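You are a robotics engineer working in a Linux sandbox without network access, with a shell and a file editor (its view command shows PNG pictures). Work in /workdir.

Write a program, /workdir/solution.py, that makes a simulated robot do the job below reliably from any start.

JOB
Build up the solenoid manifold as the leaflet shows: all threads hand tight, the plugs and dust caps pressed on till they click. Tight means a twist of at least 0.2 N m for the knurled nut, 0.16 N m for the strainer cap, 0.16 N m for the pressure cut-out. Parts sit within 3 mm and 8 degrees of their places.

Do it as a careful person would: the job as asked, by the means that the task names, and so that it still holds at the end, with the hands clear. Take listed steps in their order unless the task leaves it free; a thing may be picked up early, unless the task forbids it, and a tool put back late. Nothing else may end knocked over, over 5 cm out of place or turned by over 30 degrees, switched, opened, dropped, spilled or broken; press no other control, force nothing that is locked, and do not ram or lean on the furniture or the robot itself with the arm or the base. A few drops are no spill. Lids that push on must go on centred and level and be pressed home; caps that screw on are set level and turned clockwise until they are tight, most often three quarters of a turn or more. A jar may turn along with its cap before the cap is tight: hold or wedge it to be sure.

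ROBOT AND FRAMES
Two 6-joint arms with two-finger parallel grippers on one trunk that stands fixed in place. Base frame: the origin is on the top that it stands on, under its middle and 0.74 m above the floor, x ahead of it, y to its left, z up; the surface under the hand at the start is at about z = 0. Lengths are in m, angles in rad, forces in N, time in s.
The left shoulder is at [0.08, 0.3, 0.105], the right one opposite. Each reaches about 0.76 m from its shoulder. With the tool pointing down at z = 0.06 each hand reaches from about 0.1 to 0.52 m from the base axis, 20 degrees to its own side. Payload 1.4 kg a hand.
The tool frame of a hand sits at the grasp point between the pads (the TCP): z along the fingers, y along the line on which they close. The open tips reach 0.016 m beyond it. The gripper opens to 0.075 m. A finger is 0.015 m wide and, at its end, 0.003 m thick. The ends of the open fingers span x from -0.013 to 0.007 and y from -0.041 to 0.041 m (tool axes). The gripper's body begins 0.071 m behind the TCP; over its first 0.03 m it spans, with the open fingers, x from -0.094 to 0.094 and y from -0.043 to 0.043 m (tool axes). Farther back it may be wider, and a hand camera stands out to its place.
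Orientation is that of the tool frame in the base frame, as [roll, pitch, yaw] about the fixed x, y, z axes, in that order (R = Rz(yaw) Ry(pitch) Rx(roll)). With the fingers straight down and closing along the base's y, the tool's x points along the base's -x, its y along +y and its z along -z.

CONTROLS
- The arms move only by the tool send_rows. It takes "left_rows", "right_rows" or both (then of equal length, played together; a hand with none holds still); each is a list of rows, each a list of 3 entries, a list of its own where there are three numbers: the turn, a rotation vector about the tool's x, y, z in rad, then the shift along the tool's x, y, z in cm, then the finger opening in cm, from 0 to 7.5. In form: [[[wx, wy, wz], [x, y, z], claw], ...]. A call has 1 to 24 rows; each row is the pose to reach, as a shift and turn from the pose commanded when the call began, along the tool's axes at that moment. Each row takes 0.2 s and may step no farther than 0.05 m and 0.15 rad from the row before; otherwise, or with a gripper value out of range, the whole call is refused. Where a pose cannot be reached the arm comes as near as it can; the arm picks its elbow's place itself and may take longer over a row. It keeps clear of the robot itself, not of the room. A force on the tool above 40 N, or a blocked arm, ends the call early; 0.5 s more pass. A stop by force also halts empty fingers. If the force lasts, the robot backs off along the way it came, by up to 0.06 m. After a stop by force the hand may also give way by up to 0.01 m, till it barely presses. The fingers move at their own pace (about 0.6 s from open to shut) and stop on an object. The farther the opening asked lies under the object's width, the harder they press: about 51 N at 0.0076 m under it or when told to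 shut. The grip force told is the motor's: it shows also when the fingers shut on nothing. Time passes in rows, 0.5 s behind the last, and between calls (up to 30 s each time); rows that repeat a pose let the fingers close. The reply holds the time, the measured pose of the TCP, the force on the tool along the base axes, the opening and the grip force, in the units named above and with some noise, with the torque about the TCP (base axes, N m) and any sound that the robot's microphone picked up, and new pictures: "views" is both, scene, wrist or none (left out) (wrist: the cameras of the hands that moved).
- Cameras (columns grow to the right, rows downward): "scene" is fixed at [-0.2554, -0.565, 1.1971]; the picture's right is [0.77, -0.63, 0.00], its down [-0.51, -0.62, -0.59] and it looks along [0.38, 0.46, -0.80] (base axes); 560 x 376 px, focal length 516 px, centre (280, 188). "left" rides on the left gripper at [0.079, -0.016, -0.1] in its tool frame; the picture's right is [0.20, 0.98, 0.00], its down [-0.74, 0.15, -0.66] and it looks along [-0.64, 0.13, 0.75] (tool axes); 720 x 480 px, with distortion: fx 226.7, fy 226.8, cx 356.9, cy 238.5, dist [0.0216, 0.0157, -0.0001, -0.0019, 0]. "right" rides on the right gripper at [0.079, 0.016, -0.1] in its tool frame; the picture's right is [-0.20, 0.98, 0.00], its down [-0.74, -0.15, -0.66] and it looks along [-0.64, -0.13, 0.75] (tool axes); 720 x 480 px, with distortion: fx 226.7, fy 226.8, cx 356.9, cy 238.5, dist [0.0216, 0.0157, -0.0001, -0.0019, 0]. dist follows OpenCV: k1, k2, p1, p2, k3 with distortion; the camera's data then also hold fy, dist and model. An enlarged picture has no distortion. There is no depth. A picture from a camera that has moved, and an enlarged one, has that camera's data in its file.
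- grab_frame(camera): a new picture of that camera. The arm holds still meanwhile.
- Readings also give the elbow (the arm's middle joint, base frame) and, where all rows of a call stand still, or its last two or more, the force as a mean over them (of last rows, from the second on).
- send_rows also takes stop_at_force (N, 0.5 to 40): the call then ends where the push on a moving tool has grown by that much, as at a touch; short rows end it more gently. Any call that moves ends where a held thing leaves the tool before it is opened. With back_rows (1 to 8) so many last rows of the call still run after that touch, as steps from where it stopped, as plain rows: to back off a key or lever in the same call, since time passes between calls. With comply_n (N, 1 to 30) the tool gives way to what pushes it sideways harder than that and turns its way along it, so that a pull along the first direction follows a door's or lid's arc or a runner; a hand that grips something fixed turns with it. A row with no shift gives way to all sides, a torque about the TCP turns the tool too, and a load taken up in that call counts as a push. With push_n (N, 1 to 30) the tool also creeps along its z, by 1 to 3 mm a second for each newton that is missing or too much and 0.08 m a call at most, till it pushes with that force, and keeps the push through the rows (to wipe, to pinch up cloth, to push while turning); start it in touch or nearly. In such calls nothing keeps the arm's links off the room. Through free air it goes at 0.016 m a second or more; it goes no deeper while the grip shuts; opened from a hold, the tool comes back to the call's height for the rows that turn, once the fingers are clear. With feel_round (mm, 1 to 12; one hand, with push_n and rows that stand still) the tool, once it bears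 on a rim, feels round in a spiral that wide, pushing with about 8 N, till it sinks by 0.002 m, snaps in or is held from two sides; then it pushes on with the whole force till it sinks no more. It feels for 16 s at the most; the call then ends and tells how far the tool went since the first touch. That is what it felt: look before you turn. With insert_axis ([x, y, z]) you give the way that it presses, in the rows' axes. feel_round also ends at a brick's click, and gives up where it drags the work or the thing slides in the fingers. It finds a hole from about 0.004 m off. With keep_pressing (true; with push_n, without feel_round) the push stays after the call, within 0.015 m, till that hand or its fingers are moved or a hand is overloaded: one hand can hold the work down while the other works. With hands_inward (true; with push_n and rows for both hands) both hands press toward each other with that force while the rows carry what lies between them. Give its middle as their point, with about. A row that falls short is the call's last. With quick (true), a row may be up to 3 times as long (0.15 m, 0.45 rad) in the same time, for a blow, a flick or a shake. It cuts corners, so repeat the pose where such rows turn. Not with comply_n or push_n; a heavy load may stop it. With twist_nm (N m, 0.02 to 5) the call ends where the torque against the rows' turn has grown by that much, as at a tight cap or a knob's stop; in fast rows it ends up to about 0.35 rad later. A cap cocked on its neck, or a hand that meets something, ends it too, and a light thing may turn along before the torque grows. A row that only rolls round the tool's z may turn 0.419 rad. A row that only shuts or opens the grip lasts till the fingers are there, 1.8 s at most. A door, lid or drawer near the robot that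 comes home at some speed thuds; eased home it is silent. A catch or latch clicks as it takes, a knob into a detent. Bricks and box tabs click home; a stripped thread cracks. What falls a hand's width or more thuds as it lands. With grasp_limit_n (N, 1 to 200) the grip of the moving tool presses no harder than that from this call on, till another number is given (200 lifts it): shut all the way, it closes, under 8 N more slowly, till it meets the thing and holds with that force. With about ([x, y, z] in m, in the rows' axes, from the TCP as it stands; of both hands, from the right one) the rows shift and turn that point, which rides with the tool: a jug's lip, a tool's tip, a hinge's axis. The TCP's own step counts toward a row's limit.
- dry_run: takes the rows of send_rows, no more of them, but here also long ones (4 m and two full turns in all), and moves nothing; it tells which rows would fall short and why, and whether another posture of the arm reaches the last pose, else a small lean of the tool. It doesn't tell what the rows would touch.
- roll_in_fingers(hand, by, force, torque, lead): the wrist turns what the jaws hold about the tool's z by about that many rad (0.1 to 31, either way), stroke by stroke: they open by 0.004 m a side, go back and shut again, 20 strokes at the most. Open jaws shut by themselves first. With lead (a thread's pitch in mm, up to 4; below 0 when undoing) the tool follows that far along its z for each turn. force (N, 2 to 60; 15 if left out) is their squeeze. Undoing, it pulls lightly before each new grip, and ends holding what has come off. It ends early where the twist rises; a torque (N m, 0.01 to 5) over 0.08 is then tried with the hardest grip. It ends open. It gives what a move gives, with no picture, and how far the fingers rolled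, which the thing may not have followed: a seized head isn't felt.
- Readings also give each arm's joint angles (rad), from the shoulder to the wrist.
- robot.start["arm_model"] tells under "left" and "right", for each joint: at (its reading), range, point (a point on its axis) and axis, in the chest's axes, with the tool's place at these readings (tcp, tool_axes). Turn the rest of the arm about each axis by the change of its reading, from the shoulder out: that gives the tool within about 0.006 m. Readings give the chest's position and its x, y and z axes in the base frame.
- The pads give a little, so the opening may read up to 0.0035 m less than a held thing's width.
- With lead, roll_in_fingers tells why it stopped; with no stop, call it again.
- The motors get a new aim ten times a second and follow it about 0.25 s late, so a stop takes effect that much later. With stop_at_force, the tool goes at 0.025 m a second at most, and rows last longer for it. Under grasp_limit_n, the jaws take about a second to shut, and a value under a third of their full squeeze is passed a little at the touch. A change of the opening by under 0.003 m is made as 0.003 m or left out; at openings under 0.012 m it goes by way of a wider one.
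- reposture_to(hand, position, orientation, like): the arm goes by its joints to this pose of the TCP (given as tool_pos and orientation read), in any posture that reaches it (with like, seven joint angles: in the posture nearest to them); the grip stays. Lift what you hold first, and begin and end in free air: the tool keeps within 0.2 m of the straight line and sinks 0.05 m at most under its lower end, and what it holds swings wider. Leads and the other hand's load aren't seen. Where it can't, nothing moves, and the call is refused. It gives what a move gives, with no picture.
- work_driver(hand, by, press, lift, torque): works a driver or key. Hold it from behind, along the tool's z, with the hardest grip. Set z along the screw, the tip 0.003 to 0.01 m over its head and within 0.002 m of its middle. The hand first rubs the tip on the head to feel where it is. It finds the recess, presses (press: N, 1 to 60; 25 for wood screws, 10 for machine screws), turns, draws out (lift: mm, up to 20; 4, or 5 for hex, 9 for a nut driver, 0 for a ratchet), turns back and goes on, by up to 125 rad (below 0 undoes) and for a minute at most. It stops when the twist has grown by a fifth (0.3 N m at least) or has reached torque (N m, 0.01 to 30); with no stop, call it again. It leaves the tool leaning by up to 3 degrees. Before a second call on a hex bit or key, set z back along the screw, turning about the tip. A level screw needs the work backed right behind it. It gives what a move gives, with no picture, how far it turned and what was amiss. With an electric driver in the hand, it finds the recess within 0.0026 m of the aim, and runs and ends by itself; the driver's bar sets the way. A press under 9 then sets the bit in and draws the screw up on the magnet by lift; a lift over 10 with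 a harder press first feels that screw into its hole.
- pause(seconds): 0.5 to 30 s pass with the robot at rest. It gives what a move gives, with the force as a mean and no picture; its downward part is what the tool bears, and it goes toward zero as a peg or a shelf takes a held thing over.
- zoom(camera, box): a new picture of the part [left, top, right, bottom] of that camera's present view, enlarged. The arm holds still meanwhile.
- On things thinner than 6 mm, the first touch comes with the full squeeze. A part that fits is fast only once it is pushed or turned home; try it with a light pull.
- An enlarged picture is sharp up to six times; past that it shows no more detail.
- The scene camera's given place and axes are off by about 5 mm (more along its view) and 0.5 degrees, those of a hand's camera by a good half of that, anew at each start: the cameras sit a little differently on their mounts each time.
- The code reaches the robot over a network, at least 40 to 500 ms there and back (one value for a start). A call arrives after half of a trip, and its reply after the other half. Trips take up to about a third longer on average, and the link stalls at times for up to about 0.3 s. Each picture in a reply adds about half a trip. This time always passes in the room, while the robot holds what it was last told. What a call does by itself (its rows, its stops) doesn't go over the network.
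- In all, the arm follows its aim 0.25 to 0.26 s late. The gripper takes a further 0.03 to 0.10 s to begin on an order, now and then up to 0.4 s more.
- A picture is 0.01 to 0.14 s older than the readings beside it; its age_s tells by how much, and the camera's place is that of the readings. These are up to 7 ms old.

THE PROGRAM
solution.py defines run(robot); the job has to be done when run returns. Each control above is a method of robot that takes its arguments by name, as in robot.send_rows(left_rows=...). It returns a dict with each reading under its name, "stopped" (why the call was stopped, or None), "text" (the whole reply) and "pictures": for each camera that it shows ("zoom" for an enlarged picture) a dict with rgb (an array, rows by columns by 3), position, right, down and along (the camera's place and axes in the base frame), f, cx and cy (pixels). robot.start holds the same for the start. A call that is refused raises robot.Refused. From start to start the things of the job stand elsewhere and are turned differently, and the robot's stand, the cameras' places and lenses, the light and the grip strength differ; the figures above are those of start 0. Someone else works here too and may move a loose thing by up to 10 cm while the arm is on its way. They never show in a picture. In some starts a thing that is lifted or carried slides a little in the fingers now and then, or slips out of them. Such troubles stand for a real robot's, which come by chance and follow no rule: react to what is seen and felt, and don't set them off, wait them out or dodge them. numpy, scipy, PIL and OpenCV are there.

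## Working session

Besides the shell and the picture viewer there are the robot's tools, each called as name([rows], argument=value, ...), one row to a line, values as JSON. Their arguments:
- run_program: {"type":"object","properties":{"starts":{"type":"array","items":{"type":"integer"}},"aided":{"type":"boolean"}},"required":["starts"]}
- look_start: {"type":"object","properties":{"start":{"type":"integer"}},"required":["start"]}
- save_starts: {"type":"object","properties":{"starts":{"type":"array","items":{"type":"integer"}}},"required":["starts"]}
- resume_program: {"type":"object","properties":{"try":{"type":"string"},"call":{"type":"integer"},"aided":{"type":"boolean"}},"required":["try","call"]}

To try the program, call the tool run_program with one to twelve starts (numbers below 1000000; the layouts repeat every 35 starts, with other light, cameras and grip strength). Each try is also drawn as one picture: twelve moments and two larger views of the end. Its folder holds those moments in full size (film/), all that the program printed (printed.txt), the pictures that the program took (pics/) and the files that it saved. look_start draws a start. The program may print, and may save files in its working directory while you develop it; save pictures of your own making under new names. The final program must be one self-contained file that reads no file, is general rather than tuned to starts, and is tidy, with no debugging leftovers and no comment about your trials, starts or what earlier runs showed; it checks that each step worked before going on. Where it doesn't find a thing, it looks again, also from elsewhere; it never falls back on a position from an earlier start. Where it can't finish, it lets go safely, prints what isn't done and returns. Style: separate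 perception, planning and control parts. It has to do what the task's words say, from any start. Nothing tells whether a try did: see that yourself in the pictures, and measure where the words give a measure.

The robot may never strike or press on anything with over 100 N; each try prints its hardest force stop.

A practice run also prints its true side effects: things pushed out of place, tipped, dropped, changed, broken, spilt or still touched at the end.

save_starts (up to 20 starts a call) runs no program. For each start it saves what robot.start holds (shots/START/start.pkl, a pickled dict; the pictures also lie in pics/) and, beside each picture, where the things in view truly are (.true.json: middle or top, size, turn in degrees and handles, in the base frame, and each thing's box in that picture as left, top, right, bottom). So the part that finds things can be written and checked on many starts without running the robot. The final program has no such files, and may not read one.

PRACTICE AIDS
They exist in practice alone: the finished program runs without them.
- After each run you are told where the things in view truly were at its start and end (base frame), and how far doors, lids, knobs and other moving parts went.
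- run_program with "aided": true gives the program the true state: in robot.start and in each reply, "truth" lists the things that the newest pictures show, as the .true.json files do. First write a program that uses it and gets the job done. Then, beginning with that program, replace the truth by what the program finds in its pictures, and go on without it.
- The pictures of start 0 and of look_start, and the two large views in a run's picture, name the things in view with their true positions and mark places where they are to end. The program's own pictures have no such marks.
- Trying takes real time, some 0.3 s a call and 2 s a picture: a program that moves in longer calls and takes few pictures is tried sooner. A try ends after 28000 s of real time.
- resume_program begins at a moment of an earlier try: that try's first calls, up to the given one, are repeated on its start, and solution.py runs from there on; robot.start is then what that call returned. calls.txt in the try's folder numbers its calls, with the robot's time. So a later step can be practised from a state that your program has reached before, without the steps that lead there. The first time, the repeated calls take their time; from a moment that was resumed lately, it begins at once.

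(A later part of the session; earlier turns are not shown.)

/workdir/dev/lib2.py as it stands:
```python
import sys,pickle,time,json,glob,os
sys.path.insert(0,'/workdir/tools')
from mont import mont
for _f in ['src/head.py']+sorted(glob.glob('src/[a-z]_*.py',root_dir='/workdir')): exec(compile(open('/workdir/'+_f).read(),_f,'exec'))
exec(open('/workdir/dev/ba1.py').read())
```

```bash
cd /workdir && cat src/d_vision.py; cat src/f_world.py
```

```text
# =====================================================================================================================
# Perception, one picture at a time: colours, rendering, and fitting a known shape to what is seen
# =====================================================================================================================


def colour_features(rgb):
    logs = np.log(rgb.astype(np.float32) + 8)
    return np.stack([logs[..., 0] - logs[..., 1], logs[..., 2] - logs[..., 1], logs.mean(-1)], -1)


@functools.cache
def colour_table():
    """For a grid of colours relative to the bench's wood, and last for glare, how plausible each class is, from 0 to 1."""
    grid = np.stack(np.meshgrid(*[np.linspace(-2, 2, 81)] * 3, indexing="ij"), -1).astype(np.float32)
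    density = np.zeros((ANY, *grid.shape[:3]), np.float32)
    for colour, modes in COLOUR_MODES.items():
        for share, mean, spread in modes:
            density[colour] += share / np.prod(spread) * (1 + (((grid - mean) / spread) ** 2).sum(-1) / 8) ** -5.5
    plausible = np.minimum(1, 1.5 * np.sqrt(density / np.maximum(density.max(0), 1e-3)))
    table = np.concatenate([plausible, np.ones((1, *grid.shape[:3]), np.float32)]).reshape(ANY + 1, -1)
    return np.c_[table, np.isin(range(ANY + 1), (LIGHT, STEEL, BRASS, COPPER, ANY))]


class View:
    """A picture without distortion, with its camera's pose and the parts of the robot that hide some of it."""

    def __init__(self, picture):
        self.rgb, self.f, self.centre = picture["rgb"], picture["f"], np.array([picture["cx"], picture["cy"]]) - 0.5
        axes = np.array([picture["right"], picture["down"], picture["along"]]).T
        self.camera = pose(picture["position"], Rotation.from_matrix(axes).as_matrix())
        self.size = np.array(self.rgb.shape[1::-1])
        self.tone = cv2.GaussianBlur(self.rgb.astype(np.float32), (0, 0), 0.7)
        self.robot, self.wood = [], np.array([0.24, -0.38, 4.9])

    @property
    def eye(self):
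        return self.camera[:3, 3]

    def weigh_wood(self, bodies, guess):
        """Takes the colour of the bare bench, against which all others are judged, from where no body hides it."""
        pixels = np.stack(np.meshgrid(*[np.linspace(8, size - 8, 30) for size in self.size]), -1).reshape(-1, 2)
        rays = self.rays(pixels)
        bare = (cast([*bodies, *self.robot], self.eye, rays)[1] == WOOD) & (rays[:, 2] < -0.1)
        features, self.wood = colour_features(self.tone[self.index(pixels[bare])]), guess
        for spread in (0.14, 0.1, 0.06, 0.04):
            weights = np.exp(-0.5 * (((features - self.wood) / [spread, 1.5 * spread, 0.4]) ** 2).sum(1))
            self.wood = (weights @ features + guess) / (weights.sum() + 1)

    def shades(self):
        """For each pixel, its column of the colour table."""
        cells = np.clip(np.rint((colour_features(self.tone) - self.wood + 2) * 20), 0, 80)
        return np.where((self.tone > (236, 236, 190)).all(-1), -1, cells @ [81 * 81, 81, 1]).astype(np.int32)

    def project(self, points):
        local = apply(inv(self.camera), points)
        return self.f * local[..., :2] / np.maximum(local[..., 2:], 1e-3) + self.centre

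    def scale(self, point):
        """Pixels to the metre at a point."""
        return self.f / max(apply(inv(self.camera), point)[2], 0.03)

    def rays(self, pixels):
        flat = (np.reshape(pixels, (-1, 2)) - self.centre) / self.f
        return unit(np.c_[flat, np.ones(len(flat))]) @ self.camera[:3, :3].T

    def on_plane(self, pixels, height):
        rays = self.rays(pixels)
        return self.eye + rays * (height - self.eye[2]) / np.minimum(rays[:, 2:], -1e-3)

    def inside(self, pixels, margin=3):
        return ((pixels >= margin) & (pixels < self.size - 1 - margin)).all(-1)

    def index(self, pixels):
        cells = np.clip(np.rint(pixels), 0, self.size - 1).astype(int)
        return cells[..., 1], cells[..., 0]

    def suits(self, colours, pixels):
        """How well the colours of pixels suit classes."""
        return colour_table()[colours, self.shades[self.index(pixels)]]


def cast(bodies, eye, rays, blank=WOOD):
    """For each unit ray the distance, the colour class and the normal of the nearest surface."""
    depth, normal = np.full(len(rays), 9.0), np.zeros((len(rays), 3))
    colour = np.where((rays[:, 2] > -0.05) & (blank == WOOD), ANY, blank)
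    for body in bodies:
        toward = body.middle - eye
        along = rays @ toward
        near = np.flatnonzero(toward @ toward - np.maximum(along, 0) ** 2 < body.shape.radius ** 2)
        local_eye, local_rays = apply(inv(body.frame), eye), rays[near] @ body.frame[:3, :3]
        for solid in body.shape.solids if len(near) else ():
            which, far, face = solid.hit(local_eye, local_rays)
            nearer = far < depth[near[which]]
            which = near[which[nearer]]
            depth[which], colour[which] = far[nearer], solid.colour
            normal[which] = solid.normals[face[nearer]] @ body.frame[:3, :3].T
    return depth, colour, normal


class Outline:
    """Points along the edges of a body that should show in a view, with the colours on their two sides."""

    def __init__(self, view, body, others, most=600):
        local_eye = apply(inv(body.frame), view.eye)
        ends = np.concatenate([solid.corners[solid.edges[solid.outline(local_eye)]]
                               for solid in body.shape.solids if solid.sharp])
        ends = ends[(apply(inv(view.camera) @ body.frame, ends)[..., 2] > 0.02).all(1)]
        tips = view.project(apply(body.frame, ends))
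        seen = ((tips.max(1) > 0) & (tips.min(1) < view.size)).all(1)
        ends, tips = ends[seen], tips[seen]
        lengths = np.linalg.norm(tips[:, 1] - tips[:, 0], axis=1)
        marks = np.arange(1, lengths.sum(), np.clip(lengths.sum() / (4 * most), 3, 8))
        edge = np.searchsorted(np.cumsum(lengths), marks)
        share = (np.cumsum(lengths)[edge] - marks) / lengths[edge]
        points = ends[edge, 1] + share[:, None] * (ends[edge, 0] - ends[edge, 1])
        pixels = view.project(apply(body.frame, points))
        across = unit(tips[edge, 1] - tips[edge, 0]) @ [[0, 1], [-1, 0]]
        rays = view.rays([pixels, pixels - 1.5 * across, pixels + 1.5 * across])
        depth, colour, normal = (a.reshape(3, len(points), *a.shape[1:])
                                 for a in cast([body, *others, *view.robot], view.eye, rays))
        folded = ((normal[1] * normal[2]).sum(1) < 0.85) & (colour[1] != DARK)
        shown = (view.inside(pixels, 5) & (depth[0] > np.linalg.norm(points - local_eye, axis=1) - 0.6 * MM)
                 & ((colour[1] != colour[2]) | folded))
        self.view, self.points, self.across, self.colours = view, points[shown], across[shown], colour[1:, shown]
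        self.pixels, self.weights = pixels[shown], np.where(colour[1] != colour[2], 1, 0.2)[shown]

    def strength(self, shifts):
        """Points by shifts: how much the picture looks like each edge that far from where it is expected."""
        view, across = self.view, self.across[:, None]
        pixels = self.pixels[:, None] + shifts
        before, after = (sum(cv2.remap(view.tone, (pixels + side * across + k * across @ [[0, 1], [-1, 0]])
                                       .astype(np.float32), None, cv2.INTER_LINEAR, borderMode=cv2.BORDER_REPLICATE)
                             for k in (-0.8, 0.8)) for side in (-1, 1))
        step = (after - before) / ((after + before) / 2 + 50)
        mean = step.mean(2)
        contrast = np.sqrt(mean ** 2 + 3 * ((step - mean[..., None]) ** 2).sum(2))
        suited = [0.25 + 0.75 * view.suits(colour[:, None], pixels + side * across)
                  for colour, side in zip(self.colours, (-2.5, 2.5))]
        return contrast, suited[0] * suited[1]

    def best_shift(self, reach):
        """The shift of the whole outline in the picture that suits it best, and how well."""
        steps = np.linspace(-reach, reach, 2 * int(min(reach / 2, 14)) + 1)
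        shifts = np.stack(np.meshgrid(steps, steps), -1).reshape(-1, 2)
        contrast, suited = self.strength(shifts)
        merit = (np.minimum(contrast / 0.15, 1) * suited).mean(0) * (1 - 0.1 * ((shifts / reach) ** 2).sum(1))
        return shifts[merit.argmax()], merit.max()

    def offsets(self, reach):
        """How far across each point the real edge lies, and how sure that is."""
        steps = np.arange(-reach - 1, reach + 2)
        contrast, suited = self.strength(steps[:, None] * self.across[:, None])
        left, middle, right = contrast[:, :-2], contrast[:, 1:-1], contrast[:, 2:]
        offset = steps[1:-1] + np.clip(0.5 * (right - left) / (2 * middle - right - left + 1e-9), -0.5, 0.5)
        peak = ((middle >= left) & (middle > right)) * suited[:, 1:-1]
        best = (peak * np.minimum(middle, 0.4) ** 0.7 * np.exp(-(offset / reach) ** 2)).argmax(1)
        rows = np.arange(len(best))
        return offset[rows, best], (np.minimum(1, middle / 0.15) * peak)[rows, best]

    def gradient(self, frame):
        """How far each point moves across its edge in the picture for a step of the body's frame."""
        view, world = self.view, apply(frame, self.points)
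        local = apply(inv(view.camera), world)
        slope = np.c_[self.across, -(self.across * local[:, :2]).sum(1) / local[:, 2]] * view.f / local[:, 2:]
        slope = slope @ view.camera[:3, :3].T
        return np.c_[slope, np.cross(world - frame[:3, 3], slope)]


# The quality is the share of the expected edges that is seen; the last two tell that for each point on them.
Fit = collections.namedtuple("Fit", "frame quality information count pixels seen")


def fit(view, body, others, spread, reach, start=None):
    """The pose that suits a body's edges best, given the covariance of its present one and a search width (px)."""
    prior, frame = np.linalg.inv(spread), body.frame if start is None else start
    result = Fit(frame, 0.0, np.zeros((6, 6)), 0, np.zeros((0, 2)), np.zeros(0))
    for width in ([reach, 10] if reach > 12 else [reach] if reach > 6 else []) + [6, 4, 3, 3]:
        outline = Outline(view, Body(body.shape, frame), others)
        if len(outline.points) < 12:
            return result
        if width > 6:
            offset, sure = outline.across @ outline.best_shift(width)[0], np.ones(len(outline.points))
        else:
            offset, sure = outline.offsets(width)
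        slope, step = outline.gradient(frame), np.zeros(6)
        worth = min(0.5, 60 / len(offset)) / max(1, width / 3) ** 2
        for _ in range(6):
            weights = worth * sure / (1 + ((offset - slope @ step) / max(1, width / 3) / (1 + 99 * (width > 6))) ** 2) ** 2
            information = slope.T @ (slope * weights[:, None])
            step = np.linalg.solve(information + prior, slope.T @ (weights * offset) - prior @ difference(frame, body.frame))
        frame = nudged(frame, step)
        seen = sure * (np.abs(offset - slope @ step) < 1.3)
        result = Fit(frame, np.average(seen, weights=outline.weights), information, len(offset), outline.pixels, seen)
    return result


def best_fit(view, body, others, spread, reach, enough, starts=(None,), retries=0):
    """The best of the fits from some starts, and from random ones as long as none is of enough quality."""
    fits = [fit(view, body, others, spread, reach if start is None else 10, start) for start in starts]
    while retries and max(found.quality for found in fits) < enough:
        start = nudged(body.frame, np.linalg.cholesky(spread) @ RANDOM.normal(size=6))
        fits.append(fit(view, body, others, spread, reach, start))
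        retries -= 1
    best = max(fits, key=lambda found: found.quality * min(found.count, 60))
    return fit(view, body, others, spread, 6, best.frame)


def evidence(one, other):
    """How much the edges that one fit has and another has not speak for it."""
    own = np.linalg.norm(one.pixels[:, None] - other.pixels, axis=2).min(1, initial=np.inf) > 2.5
    return (one.seen[own] - 0.3).sum() / (one.count + other.count + 1)


Match = collections.namedtuple("Match", "frame gain quality shown")


def match(view, shape, frames, others, reach):
    """Renders poses of a shape and slides them over the picture by up to reach (m); gives the best of each.

    The gain is the area (square mm) that the shape explains better than the other bodies and the bench do."""
    middle = apply(frames[0], shape.middle)
    cell, half = shape.radius / 17, 21
    slide, pitch = int(reach / cell) + 1, cell * view.scale(middle)
    steps = np.arange(-half - slide, half + slide + 1) * pitch
    pixels = view.project(middle) + np.stack(np.meshgrid(steps, steps), -1)
    depth, behind, _ = cast([*others, *view.robot], view.eye, view.rays(pixels))
    depth, behind = depth.reshape(pixels.shape[:2]), behind.reshape(pixels.shape[:2])
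    shown = view.inside(pixels) & (depth > np.linalg.norm(middle - view.eye) - min(shape.radius, 0.03))
    suits = sum(view.suits(slice(None), pixels + pitch * np.array(corner))
                for corner in itertools.product((-0.25, 0.25), repeat=2)) / 4
    square = np.ones((3, 3), np.uint8)
    known = np.max([suits[c] * cv2.dilate(np.uint8(behind == c), square) for c in np.unique(behind)], axis=0)
    rays = view.rays(pixels[slide:-slide, slide:-slide])
    drawn = np.array([cast([Body(shape, frame)], view.eye, rays, blank=-1)[1] for frame in frames])
    inner = drawn >= 0
    rim = np.array([cv2.dilate(np.uint8(mask).reshape(2 * half + 1, -1), square, iterations=3).ravel()
                    for mask in inner]) & ~inner

    def total(values, masks):
        windows = np.lib.stride_tricks.sliding_window_view(np.float32(values * shown), (2 * half + 1,) * 2)
        return windows.reshape(-1, masks.shape[1]) @ np.float32(masks.T)

    agreed = sum(total(suits[c], drawn == c) for c in np.unique(drawn[inner]))
    area, stray = total(1, inner), total(1 - known, rim)
    gain = (agreed - total(known, inner) - 0.5 * stray) * (cell / MM) ** 2
    quality = np.minimum(agreed / (area + 1), 1 - stray / (total(1, rim) + 1))
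    matches = []
    for k, best in enumerate(gain.argmax(0)):
        centre = apply(frames[k], shape.middle)
        shift = (np.array(divmod(best, 2 * slide + 1))[::-1] - slide) * pitch
        moved = shifted(frames[k], view.on_plane(view.project(centre) + shift, centre[2])[0] - centre)
        matches.append(Match(moved, gain[best, k], quality[best, k], area[best, k] / (inner[k].sum() + 1)))
    return sorted(matches, key=lambda found: -found.gain)


def presence(view, body, others):
    """From -1 to 1: how much better the picture's colours suit the scene with a body than without it."""
    steps = np.linspace(-1, 1, 41) * body.shape.radius * view.scale(body.middle)
    pixels = view.project(body.middle) + np.stack(np.meshgrid(steps, steps), -1).reshape(-1, 2)
    pixels = pixels[view.inside(pixels)]
    there, gone = (cast([*bodies, *others, *view.robot], view.eye, view.rays(pixels))[1] for bodies in ([body], []))
< truncated lines 263-278 >
...lative to its parent: "bench", "manifold", a hand, or None if unknown.

    A part on the manifold knows the step that put it there, and one in a hand the grasp with which it was taken."""

    def __init__(self, shape, kind=None):
        self.shape, self.kind, self.parent = shape, kind, None
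        self.last_place = self.step = self.grasp = None


class World:
    """The robot's state and all things, as far as they have been found."""

    def __init__(self, start):
        self.belief = Belief()
        self.models = {side: ArmModel(self.belief, side, start) for side in SIDES}
        self.joints, self.gaps = {}, {}
        self.read(start)
        self.scene_camera = View(start["pictures"]["scene"]).camera
        self.belief.put("scene", self.scene_camera, spread_of(np.array([5, 5, 10]) * MM, 0.5 * DEG, self.scene_camera))
        self.manifold, self.leaflet = Thing(MANIFOLD), Thing(LEAFLET)
        self.parts = [Thing(step.kind.shape, step.kind) for step in STEPS]

    def read(self, reply):
        for side in SIDES:
            self.joints[side] = self.models[side].chain.joints_at(tool_reading(reply, side))
            self.gaps[side] = reply[side + "_grip_width"]

    def origin(self, parent):
        if parent in SIDES:
            return self.models[parent].tool(self.joints[parent])
        return self.pose(self.manifold) if parent == "manifold" else Uncertain(np.eye(4))

    def pose(self, thing):
        return self.origin(thing.parent) @ self.belief.pose(thing)

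    def frame(self, thing):
        return self.pose(thing).frame

    def middle(self, thing):
        return apply(self.frame(thing), thing.shape.middle)

    def put(self, thing, parent, frame, spread, step=None):
        """Says where a thing is, relative to its parent."""
        thing.parent, thing.step = parent, step
        self.belief.put(thing, frame, spread)

    def attach(self, part, hold):
        """Notes that a hand has gripped a part; the pads centre and square it."""
        deviation = self.origin(hold.side).inverse() @ self.pose(part) @ Uncertain(hold.spin @ hold.grasp.frame)
        free = np.array([1, 0, 1, 0, 1, 0])
        held = Uncertain(nudged(np.eye(4), free * difference(deviation.frame, np.eye(4))),
                         free[:, None] * deviation.slope) @ Uncertain(inv(hold.grasp.frame))
        part.parent, part.step, part.grasp = hold.side, None, hold.grasp
        self.belief.put(part, held.frame, grip_spread(held.frame, 0.7 * MM, 2 * DEG), held.slope)

    def sits_as(self, part, grasp, leeway=1.0):
        """Whether a held part sits in the hand much as a grasp has it."""
        return (separation(self.belief.values[part], inv(grasp.frame)) / (3.5 * MM, 5 * DEG) < leeway).all()

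    def mount(self, part, step, doubt, tilt=1):
        """Notes that a part is on a step's seat, with doubts about its height (m) and its tilt (degrees)."""
        spread = spread_of([0.6 * MM, 0.6 * MM, doubt], np.array([tilt, tilt, 0.3 if part.kind.turned else 3]) * DEG,
                           about=4 * MM * Z)
        self.put(part, "manifold", self.seat_on_manifold(step, step.seat), spread, step)

    def lose(self, part):
        part.last_place, part.parent, part.step = self.middle(part) * (1, 1, 0), None, None

    def held(self, side):
        return next((part for part in self.parts if part.parent == side), None)

    def mounted(self, step):
        return next((part for part in self.parts if part.step is step), None)

    def missing(self):
        return [part for part in self.parts if part.parent is None]

    def loose(self, place, within=np.inf):
        """The parts that lie on the bench within a distance of a place, the nearest first."""
        apart = {part: np.linalg.norm((self.middle(part) - place)[:2]) for part in self.parts if part.parent == "bench"}
        return sorted((part for part in apart if apart[part] < within), key=apart.get)

    def seat_on_manifold(self, step, height):
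        """The pose on the manifold of a part that is over its seat with its foot at a height (mm)."""
        base = np.eye(4)
        if step.base and self.mounted(step.base):
            coil = self.belief.values[self.mounted(step.base)]
            base = pose(coil[:3, 3] * (1, 1, 0), heading(coil[:, 0]) * Z)
        elif step.base:
            base = self.seat_on_manifold(step.base, 0)
        return base @ pose(np.array([*step.place, height]) * MM)

    def seat(self, step, height):
        return self.frame(self.manifold) @ self.seat_on_manifold(step, height)

    def standing(self, without=None):
        """The robot's parts that never move, without one side's pedestal if asked."""
        return [Body(MAST, np.eye(4)), *[Body(FOOT_PLATE, model.foot) for model in self.models.values()],
                *[Body(PEDESTAL, model.foot) for side, model in self.models.items() if side != without]]

    def arm_bodies(self, side, joints=None):
        model = self.models[side]
        links, tools = model.links((self.joints[side] if joints is None else joints)[None])
        return [*[Body(shape, links[0, link]) for link, shape in LIMB_SHAPES.items()], Body(HAND, tools[0]),
                Body(finger_shape(round(self.gaps[side] / MM, 1)), tools[0])]

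    def bodies(self, without=None):
        """How everything but the arms looks."""
        bodies = [Body(thing.shape, self.frame(thing)) for thing in (self.manifold, self.leaflet, *self.parts)
                  if thing.parent and thing is not without]
        if self.manifold.parent:
            bodies += [Body(shape, self.frame(self.manifold)) for shape in (HOLDER, BACKGROUND, FLOOR)]
        return bodies + self.standing()

    def hulls(self, side=None, without=None):
        """The room that the parts take up, without what one hand holds."""
        return [Body(part.kind.hull, self.frame(part)) for part in self.parts
                if part.parent not in (None, side) and part is not without]

    def fixtures(self):
        """The room that the manifold and what stands round it take up."""
        if not self.manifold.parent:
            return [Body(UNEXPLORED, np.eye(4))]
        frame = self.frame(self.manifold)
        leaflet = (LEAFLET_HULL, self.frame(self.leaflet)) if self.leaflet.parent else (LEAFLET_ROOM, frame @ LEAFLET_PLACE)
        return [Body(*leaflet), *[Body(shape, frame) for shape in (MANIFOLD, HOLDER, BACKGROUND)]]

    def obstacles(self, side, without=None, parked=False):
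        """What an arm has to keep clear of, with the other arm where it is or where it parks."""
        return [*self.hulls(side, without), *self.fixtures(), *self.standing(side),
                *self.arm_bodies(other_side(side), PARKED if parked else None)]

    def tool_doubt(self, side):
        """The standard deviation (m) of where a hand is among the things."""
        tool = self.pose(self.manifold).inverse() @ self.origin(side) if self.manifold.parent else self.origin(side)
        return np.sqrt(np.trace(self.belief.spread(tool)[:3, :3]))


def model_error(view, frame, shape):
    """The covariance of the error that an imperfect model leaves in a fit: mostly along the line of sight."""
    offset = apply(frame, shape.middle) - frame[:3, 3]
    sight = frame[:3, 3] + offset - view.eye
    share, turn = (0.008, 0.8 * DEG) if shape.radius < 0.06 else (0.0015, 0.08 * DEG)
    across = 0.1 * MM + 0.2 / view.scale(view.eye + sight)
    return spread_of([across, across, across + (0.04 if shape.soft else share) * np.linalg.norm(sight)], turn,
                     pose(turn=turn_between(Z, unit(sight))), offset)


def resting_spread(frame, kind, shift=30 * MM, turn=20 * DEG, flat=True):
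    """The covariance of the pose of a part that rests on a level surface, or leans on something if not flat."""
    rise, tilt = (0.3 * MM, 0.3 * DEG) if flat else (2 * MM, 14 * DEG)
    turns = [tilt, tilt, turn]
    if kind.turned:
        turns[2 if abs(frame[2, 2]) > 0.7 else 0] = 0.3 * DEG
    return spread_of([shift, shift, rise], turns, pose(turn=heading(frame[:, 2]) * Z), frame[:3, :3] @ kind.hull.middle)


def grip_spread(frame, shift, turn):
    """The covariance of the pose of a part in the hand, which can slide and swivel between the pads."""
    return spread_of([shift, 0.15 * MM, shift], [0.5 * DEG, turn, 0.5 * DEG], about=TIP / 2 * Z - frame[:3, 3])


def resting_frames(kind, place, rests, pace=15):
    """The poses in which a part can rest at a place."""
    return [pose(place, yaw * DEG * Z) @ rest for rest in rests
            for yaw in ([0] if kind.turned and abs(rest[2, 2]) > 0.99 else range(0, 360, pace))]


class Eyes:
    """Takes pictures and brings what they show into the belief."""

    def __init__(self, robot, world):
        self.robot, self.world, self.belief = robot, world, world.belief
        self.lenses = {name: View(picture) for name, picture in robot.start["pictures"].items()}

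    def camera(self, name, joints=None):
        if name == "scene":
            return self.belief.pose("scene")
        return self.world.models[name].camera(self.world.joints[name] if joints is None else joints)

    def take(self, name, point=None, span=None):
        """A picture from a camera: all that it sees, or a span (m) about a point."""
        lens = self.lenses[name]
        lens.camera, centre, size = self.camera(name).frame, lens.size / 2, lens.size * 1.0
        if point is not None:
            size *= np.clip(span * lens.scale(point) / size[0], 1 / 6, 1)
            centre = np.clip(lens.project(point), size / 2, lens.size - size / 2)
        return self.zoom(name, centre - size / 2, centre + size / 2)

    def tiles(self, name, count):
        """Enlarged pictures, count by count, that cover all that a camera sees."""
        size = self.lenses[name].size / count
        return [self.zoom(name, size * cell, size * cell + size) for cell in itertools.product(range(count), repeat=2)]

    def zoom(self, name, low, high):
        reply = self.robot.zoom(camera=name, box=[round(float(edge), 3) for edge in (*low, *high)])
        return self.adopt(name, reply["pictures"]["zoom"])

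    def adopt(self, name, picture):
        view = View(picture)
        view.name, view.joints = name, None
        if name == "scene":
            view.aim = inv(self.world.scene_camera) @ view.camera
        else:
            model = self.world.models[name]
            view.joints = self.world.joints[name]
            view.aim = inv(model.chain.forward(view.joints) @ model.mount) @ view.camera
            model.forget(view.joints)
        self.refresh(view)
        view.weigh_wood(self.world.bodies(), self.lenses[name].wood)
        self.lenses[name].wood = 0.7 * self.lenses[name].wood + 0.3 * view.wood
        return view

    def viewpoint(self, view):
        return self.camera(view.name, view.joints) @ Uncertain(view.aim)

    def refresh(self, view):
        view.camera = self.viewpoint(view).frame
        view.robot = [body for side in SIDES for body in self.world.arm_bodies(side)
                      if side != view.name or body.shape not in (HAND, LIMB_SHAPES[4])]
        if view.name in SIDES:
            view.robot.append(Body(PALM, self.world.origin(view.name).frame))

    def expectation(self, view, locate):
        """A function that gives a pose as it would appear if the view's camera were where it is now thought to be."""
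        camera = Uncertain(view.camera)
        return lambda: camera @ (self.viewpoint(view).inverse() @ locate())

    def doubt(self, view, thing):
        """How far (m) from its expected place a thing may appear."""
        spread = self.belief.spread(self.expectation(view, lambda: self.world.pose(thing))())
        return 3 * np.sqrt(np.trace(spread[:3, :3]))

    def measure(self, view, shape, locate, others, least, starts=(None,), retries=0):
        """Fits a shape to the view near the pose that locate() gives, and takes that in if it fits well enough."""
        self.refresh(view)
        predict = self.expectation(view, locate)
        body = Body(shape, predict().frame)
        floor = model_error(view, body.frame, shape)
        spread = self.belief.spread(predict()) + floor
        reach = np.clip(2.5 * np.sqrt(np.trace(spread[:3, :3])) * view.scale(body.middle), 6, 50)
        best = best_fit(view, body, others, spread, reach, least + 0.1, starts, retries)
        step = difference(best.frame, body.frame)
        surprise = step @ np.linalg.solve(spread, step)
        self.note(view, shape, best, step, surprise)
        if best.quality < least or best.count < 30 or surprise > 40:
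            return False
        soften = np.linalg.inv(np.eye(6) + best.information @ floor)
        self.belief.observe(predict, best.frame, soften @ best.information, soften @ np.linalg.solve(spread, step))
        self.refresh(view)
        return True

    def note(self, *what):
        pass

    def measure_thing(self, view, thing, least=0.4, **options):
        return self.measure(view, thing.shape, lambda: self.world.pose(thing), self.world.bodies(thing), least, **options)

    def measure_fingers(self, view):
        """Learns how a hand's camera sits from the fingers in its picture."""
        shape, side = finger_shape(round(self.world.gaps[view.name] / MM, 1)), view.name
        self.refresh(view)
        return self.measure(view, shape, lambda: self.world.origin(side), [], 0.45, retries=5)

    def find_manifold(self, view):
        """Looks for the manifold anywhere that it can stand before the robot."""
        matches = []
        for y in (-0.2, 0, 0.2):
            frames = [pose((0.35, y, 0), yaw * DEG * Z) for yaw in range(-120, -59, 5)]
            if view.inside(view.project(frames[0][:3, 3]), -40):
                matches += match(view, MANIFOLD, frames, self.world.bodies(), 0.13)[:2]
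        for found in sorted(matches, key=lambda found: -found.gain)[:3]:
            self.world.put(self.world.manifold, "bench", found.frame, spread_of([0.03, 0.03, 0], [0, 0, 6 * DEG]))
            if self.measure_thing(view, self.world.manifold, 0.45, starts=[None, found.frame], retries=4):
                return True
            self.world.manifold.parent = None
        return False

    def find_leaflet(self, view, least):
        """Looks for the leaflet behind the manifold, unless it has been found; it has to fit with a least quality."""
        world = self.world
        if not world.leaflet.parent:
            world.put(world.leaflet, "manifold", LEAFLET_PLACE, spread_of([70 * MM, 20 * MM, 4 * MM], [DEG, 0, 8 * DEG]))
            starts = [world.frame(world.leaflet) @ pose((x * MM, y * MM, 0), yaw * DEG * Z)
                      for x, y, yaw in itertools.product(range(-140, 141, 35), (-20, 0, 20), range(-16, 17, 4))]
            if not self.measure_thing(view, world.leaflet, least, starts=starts):
                world.leaflet.parent = None
```

```bash
cd /workdir && cat dev/logging_layer.py; cat dev/rl.py; cat dev/mk.py; cat dev/seg.sh; ls runs | tail -3; ls runs/038* | head -20
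```

```text
# ---- development logging ----
import pickle, time, traceback, builtins, os
np.set_printoptions(precision=4, suppress=True, linewidth=200)
_LOG = open("log.txt", "w", buffering=1)
_REC, _FITS, _SNAPS, _SIGHTS = [], [], [], []
def say(*a): _LOG.write(" ".join(str(x) for x in a) + "\n")
def print(*a, **k): say("##", *a); builtins.print(*a, **k)
def mmdeg(d): return " ".join("%.1f" % a for a in np.r_[d[:3] / MM, d[3:] / DEG])
def name_of(shape):
    return next((k.name for k in KINDS if k.shape is shape), "manifold" if shape is MANIFOLD else "leaflet" if shape is LEAFLET else "seal ring" if shape.soft else "fingers")
class Spy:
    def __init__(s, robot): s.r, s.start, s.n, s.clock, s.truth = robot, robot.start, 0, 0, []
    def __getattr__(s, name):
        f = getattr(s.r, name)
        if name == "Refused": return f
        def call(**kw):
            r = f(**kw); s.n += 1; s.clock = r.get("clock", s.clock)
            _REC.append((name, kw, {k: v for k, v in r.items() if k != "pictures"},
                         {c: {k: v for k, v in p.items() if k != "rgb"} for c, p in (r.get("pictures") or {}).items()}))
            if r.get("truth"): s.truth = r["truth"].get("things", []) if isinstance(r["truth"], dict) else r["truth"]
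            side = "left" if "left_rows" in kw or kw.get("hand") == "left" else "right"
            if name not in ("zoom", "grab_frame", "dry_run"):
                extra = [l for l in r["text"].split("\n") if l.strip() and not l.lstrip().startswith(("left_", "right_", "clock", "chest", "left joints", "right joints", "stopped"))]
                say("[%d %.0fs]" % (s.n, s.clock), name[:4], side[0], len(kw.get(side + "_rows", [])), {k: v for k, v in kw.items() if "rows" not in k} or "",
                    "gap %.1f" % (r[side + "_grip_width"] * 1000), "g", r[side + "_finger_force"], "F", r[side + "_contact_force"], "T", r[side + "_torque"], (r["stopped"] or "")[:90], " / ".join(extra)[:300])
            else: say("[%d]" % s.n, name, kw.get("camera"))
            return r
        return call
def snapshot(world):
    return dict(joints=dict(world.joints), gaps=dict(world.gaps), values={k: v.copy() for k, v in world.belief.values.items() if not isinstance(k, Thing)},
        things=[(name_of(t.shape), t.parent, world.frame(t)) for t in (world.manifold, world.leaflet, *world.parts) if t.parent])
def _note(self, view, shape, best, step, surprise):
    say("    fit", view.name, name_of(shape), "q%.2f n%d s%.1f |" % (best.quality, best.count, surprise), mmdeg(step))
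    _FITS.append(dict(call=view.call, camera=view.camera, wood=view.wood, shape=name_of(shape), frame=best.frame, quality=best.quality, count=best.count, surprise=surprise, name=view.name, step=step,
        information=best.information, **{**snapshot(self.world), "all_joints": dict(self.world.joints), "joints": view.joints}))
Eyes.note = _note
def _wrap(cls, name, before=None, after=None):
    f = getattr(cls, name)
    def g(self, *a, **k):
        if before: before(self, *a, **k)
        t = time.process_time(); r = f(self, *a, **k)
        if after: after(self, r, time.process_time() - t, *a, **k)
        return r
    setattr(cls, name, g)
def _adopted(self, view, t, *a, **k):
    view.call = self.robot.n; _SNAPS.append(dict(call=view.call, name=view.name, camera=view.camera, wood=view.wood, **snapshot(self.world)))
_wrap(Eyes, "adopt", after=_adopted)
def _identified(self, f, t, view, place, *a, **k):
    say("    cand", view.call, (place[:2] * 1000).round(), f.kind.name, "up", f.frame[2, :3].round() + 0, "m%.0f q%.2f %s cpu %.1f" % (f.merit, f.quality, "" if f.flat else "LEAN", t))
    _SIGHTS.append(dict(call=view.call, place=place, kind=f.kind.name, frame=f.frame, merit=f.merit, quality=f.quality, flat=f.flat))
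_wrap(Finder, "identify", after=_identified)
_presence = presence
def presence(view, body, others):
    p = _presence(view, body, others); say("    presence", name_of(body.shape), "%.2f" % p); return p
_wrap(Arm, "glide", after=lambda self, r, t, tool, *a, **k: say("    miss", mmdeg(difference(self.tool, tool))))
_wrap(Arm, "travel", after=lambda self, r, t, goal, *a, **k: say("    arrive", ((self.joints - goal) * 1000).round(), "cpu %.1f" % t))
def _hold(h): return "%s(%.3f %.3f) t%d o%.0f c%.1f" % (h.side[0], *h.tool[:2, 3], np.arccos(-h.tool[2, 2].clip(-1, 1)) / DEG * np.sign(h.tool[2, 0]), (h.opening - h.grasp.width) * 500, h.cost) + (" s%.1f" % h.stroke if h.stroke else "")
_wrap(Router, "plan", after=lambda self, H, t, *a, **k: say("  plan", self.kind.name, "cpu %.1f" % t, " | ".join(map(_hold, H))))
for _c, _n in [(Scout, "inspect"), (Scout, "looks_seated")] + [(Handler, n) for n in ("grasp", "carry", "set_down", "fit_on", "clear", "make_room")]:
    _wrap(_c, _n, before=lambda self, *a, _n=_n, **k: (lambda part: say("==", _n, part.kind.name, part.parent and (self.world.middle(part) * 1000).round(1), "%.0fs" % self.eyes.robot.clock))(next(x for x in a if isinstance(x, Thing))))
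_wrap(Scout, "search", before=lambda self, *a, **k: say("== search", k, [p.kind.name for p in self.world.missing()]), after=lambda self, r, t, *a, **k: say("== searched; missing", [p.kind.name for p in self.world.missing()]))
def truth_near(robot, point):
    T = [t for t in robot.truth if "centre" in t and np.linalg.norm((np.array(t["centre"]) - point)[:2]) < 0.025 and t["centre"][2] > 0.03]
    return " ; ".join("%s %s y%s t%s %s" % (t["name"], t["centre"], t["yaw"], t["tilt"], t["foot_top_z"]) for t in T[-9:])
def _at(self, tag):
    f = inv(self.world.seat(self.step, 0)) @ self.arm.tool @ self.in_hand
    say("    AT", tag, (f[:3, 3] / MM).round(1), "tilt", (f[:2, 2] / DEG).round(1), "turn %.2f" % self.turn)
for _n in ("hover", "lower", "stir", "press", "stroke", "regrip", "poke"):
    _wrap(Seating, _n, before=(lambda self, *a, **k: _at(self, "caught")) if _n == "stir" else None, after=None if _n == "poke" else lambda self, r, t, *a, _n=_n, **k: _at(self, "%s %s" % (_n, "" if r is None else r)))
def _seated(self, r, t, side, part):
    f = self.world.belief.values[part]
    say("  SEATED", part.kind.name, r, (f[:3, 3] / MM).round(1), (rotvec(f) / DEG).round(1), "sd %.1f" % (np.sqrt(self.world.belief.spread(self.world.belief.pose(part))[2, 2]) / MM), "TRUTH", truth_near(self.robot, self.world.middle(part)))
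_wrap(Scout, "looks_seated", after=_seated)
_wrap(Job, "do", before=lambda self, step: say("#### step", STEPS.index(step) + 1, step.kind.name, "%.0fs" % self.scout.robot.clock), after=lambda self, r, t, step: (say("#### done", step.kind.name, r, "cpu %.0f" % t), dump(self)))
_wrap(Trouble, "__init__", before=lambda self, *a: say("!! TROUBLE", str(a[0])[:100], "<", " < ".join(f.name for f in traceback.extract_stack()[::-1] if f.name not in ("g", "<lambda>"))[:110]))
def dump(job):
    pickle.dump(dict(start=job.scout.robot.start, calls=_REC, fits=_FITS, snaps=_SNAPS, sights=_SIGHTS, end=snapshot(job.world)), open("rec.pkl", "wb"))
def run(robot):
    job = Job(Spy(robot))
    try:
        try: job.build()
        except Trouble as trouble: print(f"Gave up: {trouble}.")
        finally: job.finish()
    except Exception: print(traceback.format_exc()[-700:])
    print("end %.0fs cpu %.0f" % (job.scout.robot.clock, time.process_time())); dump(job)
exec(open('/workdir/dev/lib2.py').read())
from PIL import Image
class Run:
    def __init__(s,d):
        s.d=d=glob.glob('/workdir/runs/'+d+'*')[0] if not os.path.isdir(d) else d
        s.rec=pickle.load(open(d+'/rec.pkl','rb')); s.calls=s.rec['calls']; s.fits=s.rec['fits']
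        z=sorted(glob.glob(d+'/pics/*_zoom.png'),key=lambda f:int(os.path.basename(f).split('_')[0])); n=[i+1 for i,c in enumerate(s.calls) if c[0]=='zoom']
        s.files=dict(zip(n,z)); assert not z or len(n)<=len(z),(len(n),len(z))
    def rgb(s,n): return np.array(Image.open(s.files[n]).convert('RGB'))
    def pic(s,n): return dict(s.calls[n-1][3]['zoom'],rgb=s.rgb(n))
    def view(s,f):
        v=View(s.pic(f['call'])); v.camera=f['camera']; v.wood=f['wood']; return v
    def sheet(s,ns,out,cols=3,w=480):
        ims=[]
        for n in ns:
            im=s.rgb(n).copy(); cv2.putText(im,str(n),(5,30),0,1,(0,255,255),2); ims.append(im)
        mont(ims,out,cols,w)
SHAPES={k.name:k.shape for k in KINDS}; SHAPES.update(manifold=MANIFOLD,leaflet=LEAFLET)
exec(open('/workdir/dev/rl.py').read())
KB={k.name:k for k in KINDS}
def world_from(R,snap):
    w=World(R.rec['start'])
    w.joints.update(snap.get('all_joints') or snap['joints']); w.gaps.update(snap['gaps'])
    for k,v in snap['values'].items(): w.belief.values[k]=v.copy()
    w.belief.covariance*=0.003
    tiny=spread_of(1*MM,0.5*DEG)
    for name,parent,f in snap['things']:
        t=w.manifold if name=='manifold' else w.leaflet if name=='leaflet' else next(p for p in w.missing() if p.kind.name==name)
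        w.put(t,parent,inv(w.origin(parent).frame)@f,tiny)
        if parent in SIDES: t.grasp=t.kind.grasps[0]
        if parent=='manifold' and t.kind:
            t.step=min((s for s in STEPS if s.kind is t.kind),key=lambda s:np.linalg.norm(w.seat(s,s.seat)[:3,3]-f[:3,3]))
    return w
def view_from(R,snap,w=None):
    w=w or world_from(R,snap); v=R.view(snap); v.name=snap['name']
    v.robot=[b for side in SIDES for b in w.arm_bodies(side) if side!=v.name or b.shape not in (HAND,LIMB_SHAPES[4])]
    if v.name in SIDES: v.robot.append(Body(PALM,w.origin(v.name).frame))
    return w,v
def snap_at(R,call): return next(s for s in R.rec['snaps'] if s['call']==call)
def hold_s(h): return "%s(%.3f %.3f) t%d o%.0f c%.1f" % (h.side[0], *h.tool[:2, 3], np.arccos(-h.tool[2, 2].clip(-1, 1)) / DEG * np.sign(h.tool[2, 0]), (h.opening - h.grasp.width) * 500, h.cost) + (" s%.1f" % h.stroke if h.stroke else "")
PAL={WOOD:(200,165,110),DARK:(30,30,30),SLATE:(80,80,90),LIGHT:(215,215,215),STEEL:(150,150,150),BRASS:(190,150,40),COPPER:(200,110,60),RED:(200,30,30),GREEN:(30,130,60),BLUE:(40,60,200),ANY:(120,60,140)}
def draw(bodies,centre,span=0.25,n=360,eye=None):
    """a ray-cast picture of bodies, from above unless an eye is given"""
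    centre=np.asarray(centre,float); eye=centre+np.array([-1e-3,0,1.5]) if eye is None else np.asarray(eye,float)
    a=unit(centre-eye); r=unit(np.cross(a,Z)); d=np.cross(a,r); g=np.linspace(-span/2,span/2,n)
    rays=unit((centre+g[None,:,None]*r+g[:,None,None]*d-eye).reshape(-1,3)); dep=np.full(len(rays),np.inf); im=np.full((len(rays),3),235.)*(1,0.9,0.75)
    for b in bodies:
        F=inv(b.frame); e=apply(F,eye); rr=rays@F[:3,:3].T
        for s in b.shape.solids:
            k,t,f=s.hit(e,rr); m=t<dep[k]; k,t,f=k[m],t[m],f[m]; dep[k]=t
            im[k]=np.array(PAL[s.colour])*(0.65+0.35*np.abs((s.normals[f]@b.frame[:3,:3].T)@unit(np.array([-.4,.3,.8]))))[:,None]
    im=im.reshape(n,n,3); D=np.minimum(dep,9).reshape(n,n); edge=(np.abs(np.diff(D,axis=0,prepend=D[:1]))>0.004)|(np.abs(np.diff(D,axis=1,prepend=D[:,:1]))>0.004); im[edge]*=0.4
    return im.astype(np.uint8)
def stage_world(d,stage='inspected'):
    R=Run(d); return world_from(R,pickle.load(open(R.d+'/stages.pkl','rb'))[stage])
def why(w,p,step=None,top=6):
    """for the hopeful holds at the part's place (or seat): what is nearest"""
    r=Router(w,p)
    if step: r.add([seat_station(w,step)])
    st=r.stations[-1]; rows=[]
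    names={id(MANIFOLD):'manifold',id(HOLDER):'holder',id(LEAFLET_HULL):'leaflet',id(MAST):'mast',id(PEDESTAL):'pedestal',id(FOOT_PLATE):'foot',**{id(k.hull):k.name for k in KINDS}}
    for arm in range(2):
        sp=r.spaces[arm]; tools,costs=r.hopeful_costs(st,arm,np.arange(len(r.grasps)))
        for g,s in np.argwhere(np.isfinite(costs)):
            J=sp.model.inverse(np.array([shifted(tools[g,s],h*Z) for h in np.linspace(0,st.lift,5)]))[0]; op=r.grasps[g].width+6*MM
            ab,ap=sp.distances(J,op,False,0.012); rows.append((min(ap.min(),0.02),arm,g,s,ab.min(),J,op,tools[g,s]))
    rows.sort(key=lambda x:-x[0]); print(p.kind.name,(w.middle(p)/MM).round(),'hopeful',len(rows))
    for ap,arm,g,s,ab,J,op,t in rows[:top]:
        sp=r.spaces[arm]; O=sp.obstacles; res=[]
        for b in [None]+O:
            sp.obstacles=[b] if b else []; d=sp.distances(J,op,False,0.012)[1]; res.append((d.min(),names.get(id(b.shape),'arm') if b else 'self',int(d.argmin())))
        sp.obstacles=O; best=min(res,key=lambda x:x[0]+(x[1]!='self')*1e-6)
        print('  ',SIDES[arm][0],'w%.0f'%(r.grasps[g].width/MM),'tilt %.0f'%(np.arccos(-t[2,2])/DEG*np.sign(t[2,0])),'J',J[0].round(2),'apart %.1f above %.1f'%(ap/MM,ab/MM),best[1:])
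    return rows
def part_at(w,p): return w.loose(np.r_[p,0]*MM)[0]
#!/bin/bash
# seg.sh run start step [pattern] [width]
awk "/#### step $3 /{a=1} a{print} a&&/#### done/{exit}" /workdir/runs/$1_start$2/log.txt | grep -E "${4:-==|TROUBLE|plan}" | sed 's/ < do < build.*//; s/{.grasp_limit_n.: \([0-9]*\)}/G\1/; s/  */ /g' | cut -c1-${5:-150}
038_start114
038_start122
038_start124
runs/038_start105:
calls.txt
film
film.png
log.txt
pics
printed.txt
rec.pkl
solution.py

runs/038_start106:
calls.txt
film
film.png
log.txt
pics
printed.txt
rec.pkl
solution.py
```

```bash
cd /workdir && dev/seg.sh 038 124 16 "." 170 | head -70
```

```text
#### step 16 coil plug 2283s
 plan coil plug cpu 2.6 r(0.418 -0.131) t-7 o9 c1.4 | r(0.409 -0.102) t-7 o9 c0.7 | r(0.417 -0.113) t37 o9 c1.3 | r(0.186 0.121) t-52 o9 c1.3 | l(0.193 0.129) t0 o9 c0.3 
== inspect coil plug [ 424.8 -126.5 12.5] 2283s
[1096 2290s] send l 13 gap 33.2 g 0.2 F [0.0, -1.3, -1.9] T [0.02, -0.03, -0.02] 
 arrive [ 4. 5. 5. -5. -2. -4.] cpu 0.1
[1097 2294s] send r 15 G50 gap 75.1 g 0.1 F [-1.3, -1.6, -0.2] T [-0.02, 0.02, -0.01] 
 arrive [ -6. 19. -44. 27. -12. 3.] cpu 0.0
[1098] zoom right
 cand 1098 [ 425. -127.] coil plug up [1. 0. 0.] m919 q0.82 cpu 0.9
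 fit right coil plug q0.82 n470 s0.5 | -0.0 0.0 -1.0 0.1 -0.5 -0.0
 plan coil plug cpu 2.4 r(0.421 -0.132) t-7 o9 c0.8 | r(0.409 -0.102) t-7 o9 c0.6 | r(0.417 -0.113) t37 o9 c1.3 | r(0.186 0.121) t-52 o9 c1.3 | l(0.193 0.129) t0 o9 c0.3 
== grasp coil plug [ 427.8 -128.1 12.5] 2294s
[1099 2300s] send r 3 G50 gap 54.0 g 0.0 F [-3.6, -1.9, -1.5] T [0.04, 0.01, 0.01] 
 arrive [ -4. 18. -48. 24. -15. -3.] cpu 0.0
[1100] zoom right
 fit right coil plug q0.82 n560 s1.1 | 0.0 -0.1 -1.3 0.0 -0.5 0.0
[1101 2302s] send r 5 gap 54.0 g 0.1 F [0.4, -0.8, 0.7] T [0.01, 0.02, 0.06] 
 miss 6.2 4.8 5.9 0.9 0.1 0.3
[1102 2303s] send r 4 gap 54.0 g 0.1 F [3.2, 1.2, 0.8] T [0.07, 0.03, 0.01] 
 miss 6.8 2.5 4.5 0.5 -1.0 -0.1
[1103 2305s] send r 3 gap 54.0 g 0.1 F [2.6, 0.5, 0.4] T [0.03, 0.03, 0.03] 
 miss 6.8 2.5 4.5 0.5 -1.0 -0.1
[1104] zoom right
 fit right coil plug q0.81 n511 s0.7 | 0.2 0.2 -0.9 -0.0 -0.4 -0.0
[1105 2307s] send r 3 gap 54.0 g 0.1 F [2.6, -0.4, -0.1] T [0.0, 0.01, 0.03] 
 miss 7.2 3.0 4.6 0.6 -1.0 -0.1
[1106 2308s] send r 3 gap 54.0 g 0.0 F [-2.9, -1.9, -1.8] T [0.02, -0.03, 0.04] 
 miss 6.9 3.5 3.7 0.4 -1.2 -0.0
[1107 2309s] send r 3 gap 54.0 g 0.0 F [0.0, -0.2, 0.3] T [0.07, 0.02, 0.03] 
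 miss 6.8 3.7 3.9 0.4 -1.2 -0.0
[1108 2311s] send r 6 gap 54.0 g 0.2 F [0.9, -0.3, 1.0] T [-0.02, 0.0, 0.02] 
 miss 7.3 3.9 9.2 0.7 -1.8 0.1
[1109 2313s] send r 3 gap 54.0 g 0.1 F [0.7, 0.3, 0.1] T [-0.04, 0.0, -0.01] 
 miss 7.1 3.8 7.4 0.6 -1.6 0.1
!! TROUBLE the fingers do not get down beside the coil plug < grasp < bring
[1110 2314s] send r 1 gap 54.0 g 0.0 F [-0.8, 0.1, 0.8] T [0.0, 0.03, -0.03] 
[1111 2316s] send r 7 gap 54.0 g 0.1 F [-2.7, -1.0, -1.7] T [-0.02, -0.04, 0.0] 
 miss 6.9 2.1 -0.1 0.2 -0.6 -0.0
 plan coil plug cpu 2.6 r(0.419 -0.133) t-7 o9 c0.8 | r(0.409 -0.102) t-7 o9 c0.6 | r(0.417 -0.113) t37 o9 c1.3 | r(0.186 0.121) t-52 o9 c1.3 | l(0.193 0.129) t0 o9 c0.3 
== inspect coil plug [ 426.6 -128.5 12.4] 2316s
[1112 2320s] send r 3 G50 gap 75.1 g 0.1 F [4.1, 2.0, 1.5] T [-0.04, 0.04, 0.01] 
 arrive [ -1. 31. -45. 18. -10. 4.] cpu 0.0
[1113] zoom right
 cand 1113 [ 427. -128.] coil plug up [1. 0. 0.] m1023 q0.81 cpu 1.0
 fit right coil plug q0.81 n479 s0.1 | -0.0 -0.0 -0.2 0.0 -0.3 -0.0
 plan coil plug cpu 2.6 r(0.420 -0.134) t-7 o9 c0.7 | r(0.409 -0.102) t-7 o9 c0.6 | r(0.417 -0.113) t37 o9 c1.3 | r(0.186 0.121) t-52 o9 c1.3 | l(0.193 0.129) t0 o9 c0.3 
== grasp coil plug [ 426.9 -130. 12.5] 2320s
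[1114 2326s] send r 3 G50 gap 54.0 g 0.1 F [-2.9, -1.6, -0.2] T [-0.02, -0.01, 0.04] 
 arrive [ -4. 24. -51. 22. -18. -3.] cpu 0.0
[1115] zoom right
 fit right coil plug q0.81 n559 s1.2 | 0.1 0.7 -0.7 -0.1 -0.3 0.1
[1116 2328s] send r 5 gap 54.0 g 0.1 F [1.1, -0.6, 0.8] T [-0.01, 0.07, 0.0] 
 miss 7.6 4.5 5.6 1.1 -0.1 0.1
[1117 2329s] send r 4 gap 54.0 g 0.0 F [2.8, 1.1, 0.9] T [-0.01, 0.05, 0.0] 
 miss 7.8 3.1 3.6 0.6 -0.9 0.1
[1118 2331s] send r 3 gap 54.0 g 0.0 F [0.9, -1.0, 0.1] T [0.03, 0.04, 0.04] 
 miss 7.4 3.1 3.7 0.3 -1.0 0.2
[1119] zoom right
 fit right coil plug q0.81 n511 s4.4 | -0.0 1.0 -0.4 -0.3 -0.3 0.1
[1120 2333s] send r 3 gap 54.0 g 0.1 F [0.1, 0.7, 0.1] T [0.02, 0.02, -0.05] 
 miss 6.8 3.4 3.9 0.4 -0.9 0.1
[1121 2334s] send r 3 gap 54.0 g 0.0 F [2.7, 0.2, 0.0] T [0.0, 0.06, 0.04] 
 miss 7.0 3.0 3.9 0.3 -1.0 -0.4
[1122 2335s] send r 3 gap 54.0 g 0.0 F [2.4, 1.1, 0.4] T [-0.01, 0.05, -0.03] 
 miss 6.8 3.0 4.5 0.4 -1.2 -0.0
[1123 2337s] send r 6 gap 54.0 g 0.0 F [0.2, -0.4, 1.2] T [-0.05, 0.02, 0.01] 
 miss 8.1 3.6 10.4 0.7 -1.9 -0.0
[1124 2339s] send r 3 gap 54.0 g 0.0 F [1.0, 1.1, 0.5] T [-0.04, 0.02, -0.03] 
 miss 7.0 3.7 5.9 0.7 -1.2 0.0
!! TROUBLE the fingers do not get down beside the coil plug < grasp < bring
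```

```bash
cd /workdir && awk '/#### step 14 /{a=1} a{print} /#### step 16/{exit}' runs/038_start124/log.txt | grep -E "TROUBLE|arrive|send r .*(reach|short|clear|stop)|####|^\[.*send r [0-9]+ \{'grasp_limit_n': 50" | sed 's/ < do < build.*//; s/{.grasp_limit_n.: \([0-9]*\)}/G\1/; s/  */ /g' | sed 's/gap.*T \[[^]]*\]//' | cut -c1-260 | tail -75
```

```text
#### step 14 knurled nut 1800s
 arrive [ 2. -10. 6. 1. 4. -4.] cpu 0.3
 arrive [ 1. -0. 4. -2. -4. -5.] cpu 0.0
!! TROUBLE the arm fell short < send < follow < glide < settle < grasp < bring
 arrive [ 2. 3. 9. -10. 10. 8.] cpu 0.0
 arrive [ -7. 12. -13. 13. -11. -11.] cpu 0.0
!! TROUBLE the arm fell short < send < follow < glide < settle < grasp < bring
!! TROUBLE the arm fell short < send < travel < look_with < inspect < bring
 arrive [10. 1. -4. 16. 10. -7.] cpu 0.0
 arrive [ -7. 6. -14. 4. -9. 11.] cpu 0.0
!! TROUBLE the arm fell short < send < follow < glide < settle < grasp < bring
 arrive [ -1. 8. 15. -13. -3. -5.] cpu 0.0
 arrive [-2. -9. -1. 7. -2. -8.] cpu 0.0
!! TROUBLE the arm fell short < send < follow < glide < settle < grasp < bring
!! TROUBLE the arm fell short < send < travel < look_with < inspect < bring
!! TROUBLE the arm fell short < send < travel < look_with < inspect < bring
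!! TROUBLE the arm fell short < send < travel < look_with < inspect < bring
!! TROUBLE the arm fell short < send < travel < look_with < inspect < bring
 arrive [-21. 3. -11. 6. -9. -9.] cpu 0.2
[909 1851s] send r 14 G50  
 arrive [-14. 34. -22. 0. 6. -21.] cpu 0.0
 arrive [ 23. 18. -11. 7. 2. 22.] cpu 0.0
!! TROUBLE the arm fell short < send < travel < grasp < bring
 arrive [ 0. 8. 10. -6. -5. -0.] cpu 0.0
!! TROUBLE the arm fell short < send < travel < grasp < bring
 arrive [ 2. -9. 3. -1. 7. 3.] cpu 0.0
 arrive [-4. 2. 4. 2. -7. 3.] cpu 0.0
 arrive [ 5. 9. 6. -14. -6. -3.] cpu 0.2
 arrive [ 3. -4. 8. -11. 6. -2.] cpu 0.1
!! TROUBLE stopped in row 16 (left hand): the torque grew by the amount asked; the commanded pose is now the me < send < follow < stroke < screw < fit_on
#### done knurled nut True cpu 17
#### step 15 coil plug 2144s
 arrive [ 5. -3. -6. 4. 15. 7.] cpu 0.2
 arrive [-3. -1. 3. 1. -9. -3.] cpu 0.0
 arrive [ 5. -2. -4. 5. 5. -4.] cpu 0.9
 arrive [ 2. -17. -0. 7. 12. 5.] cpu 0.1
 arrive [-1. -3. -4. 2. 6. 4.] cpu 0.0
 arrive [ -2. 4. -9. 9. -12. 5.] cpu 0.3
 arrive [-0. -5. 5. -4. 6. 2.] cpu 0.1
 arrive [ 2. 5. -7. 7. -2. 0.] cpu 0.0
 arrive [-3. -1. -2. -1. 1. -3.] cpu 0.3
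#### done coil plug True cpu 30
#### step 16 coil plug 2283s
```

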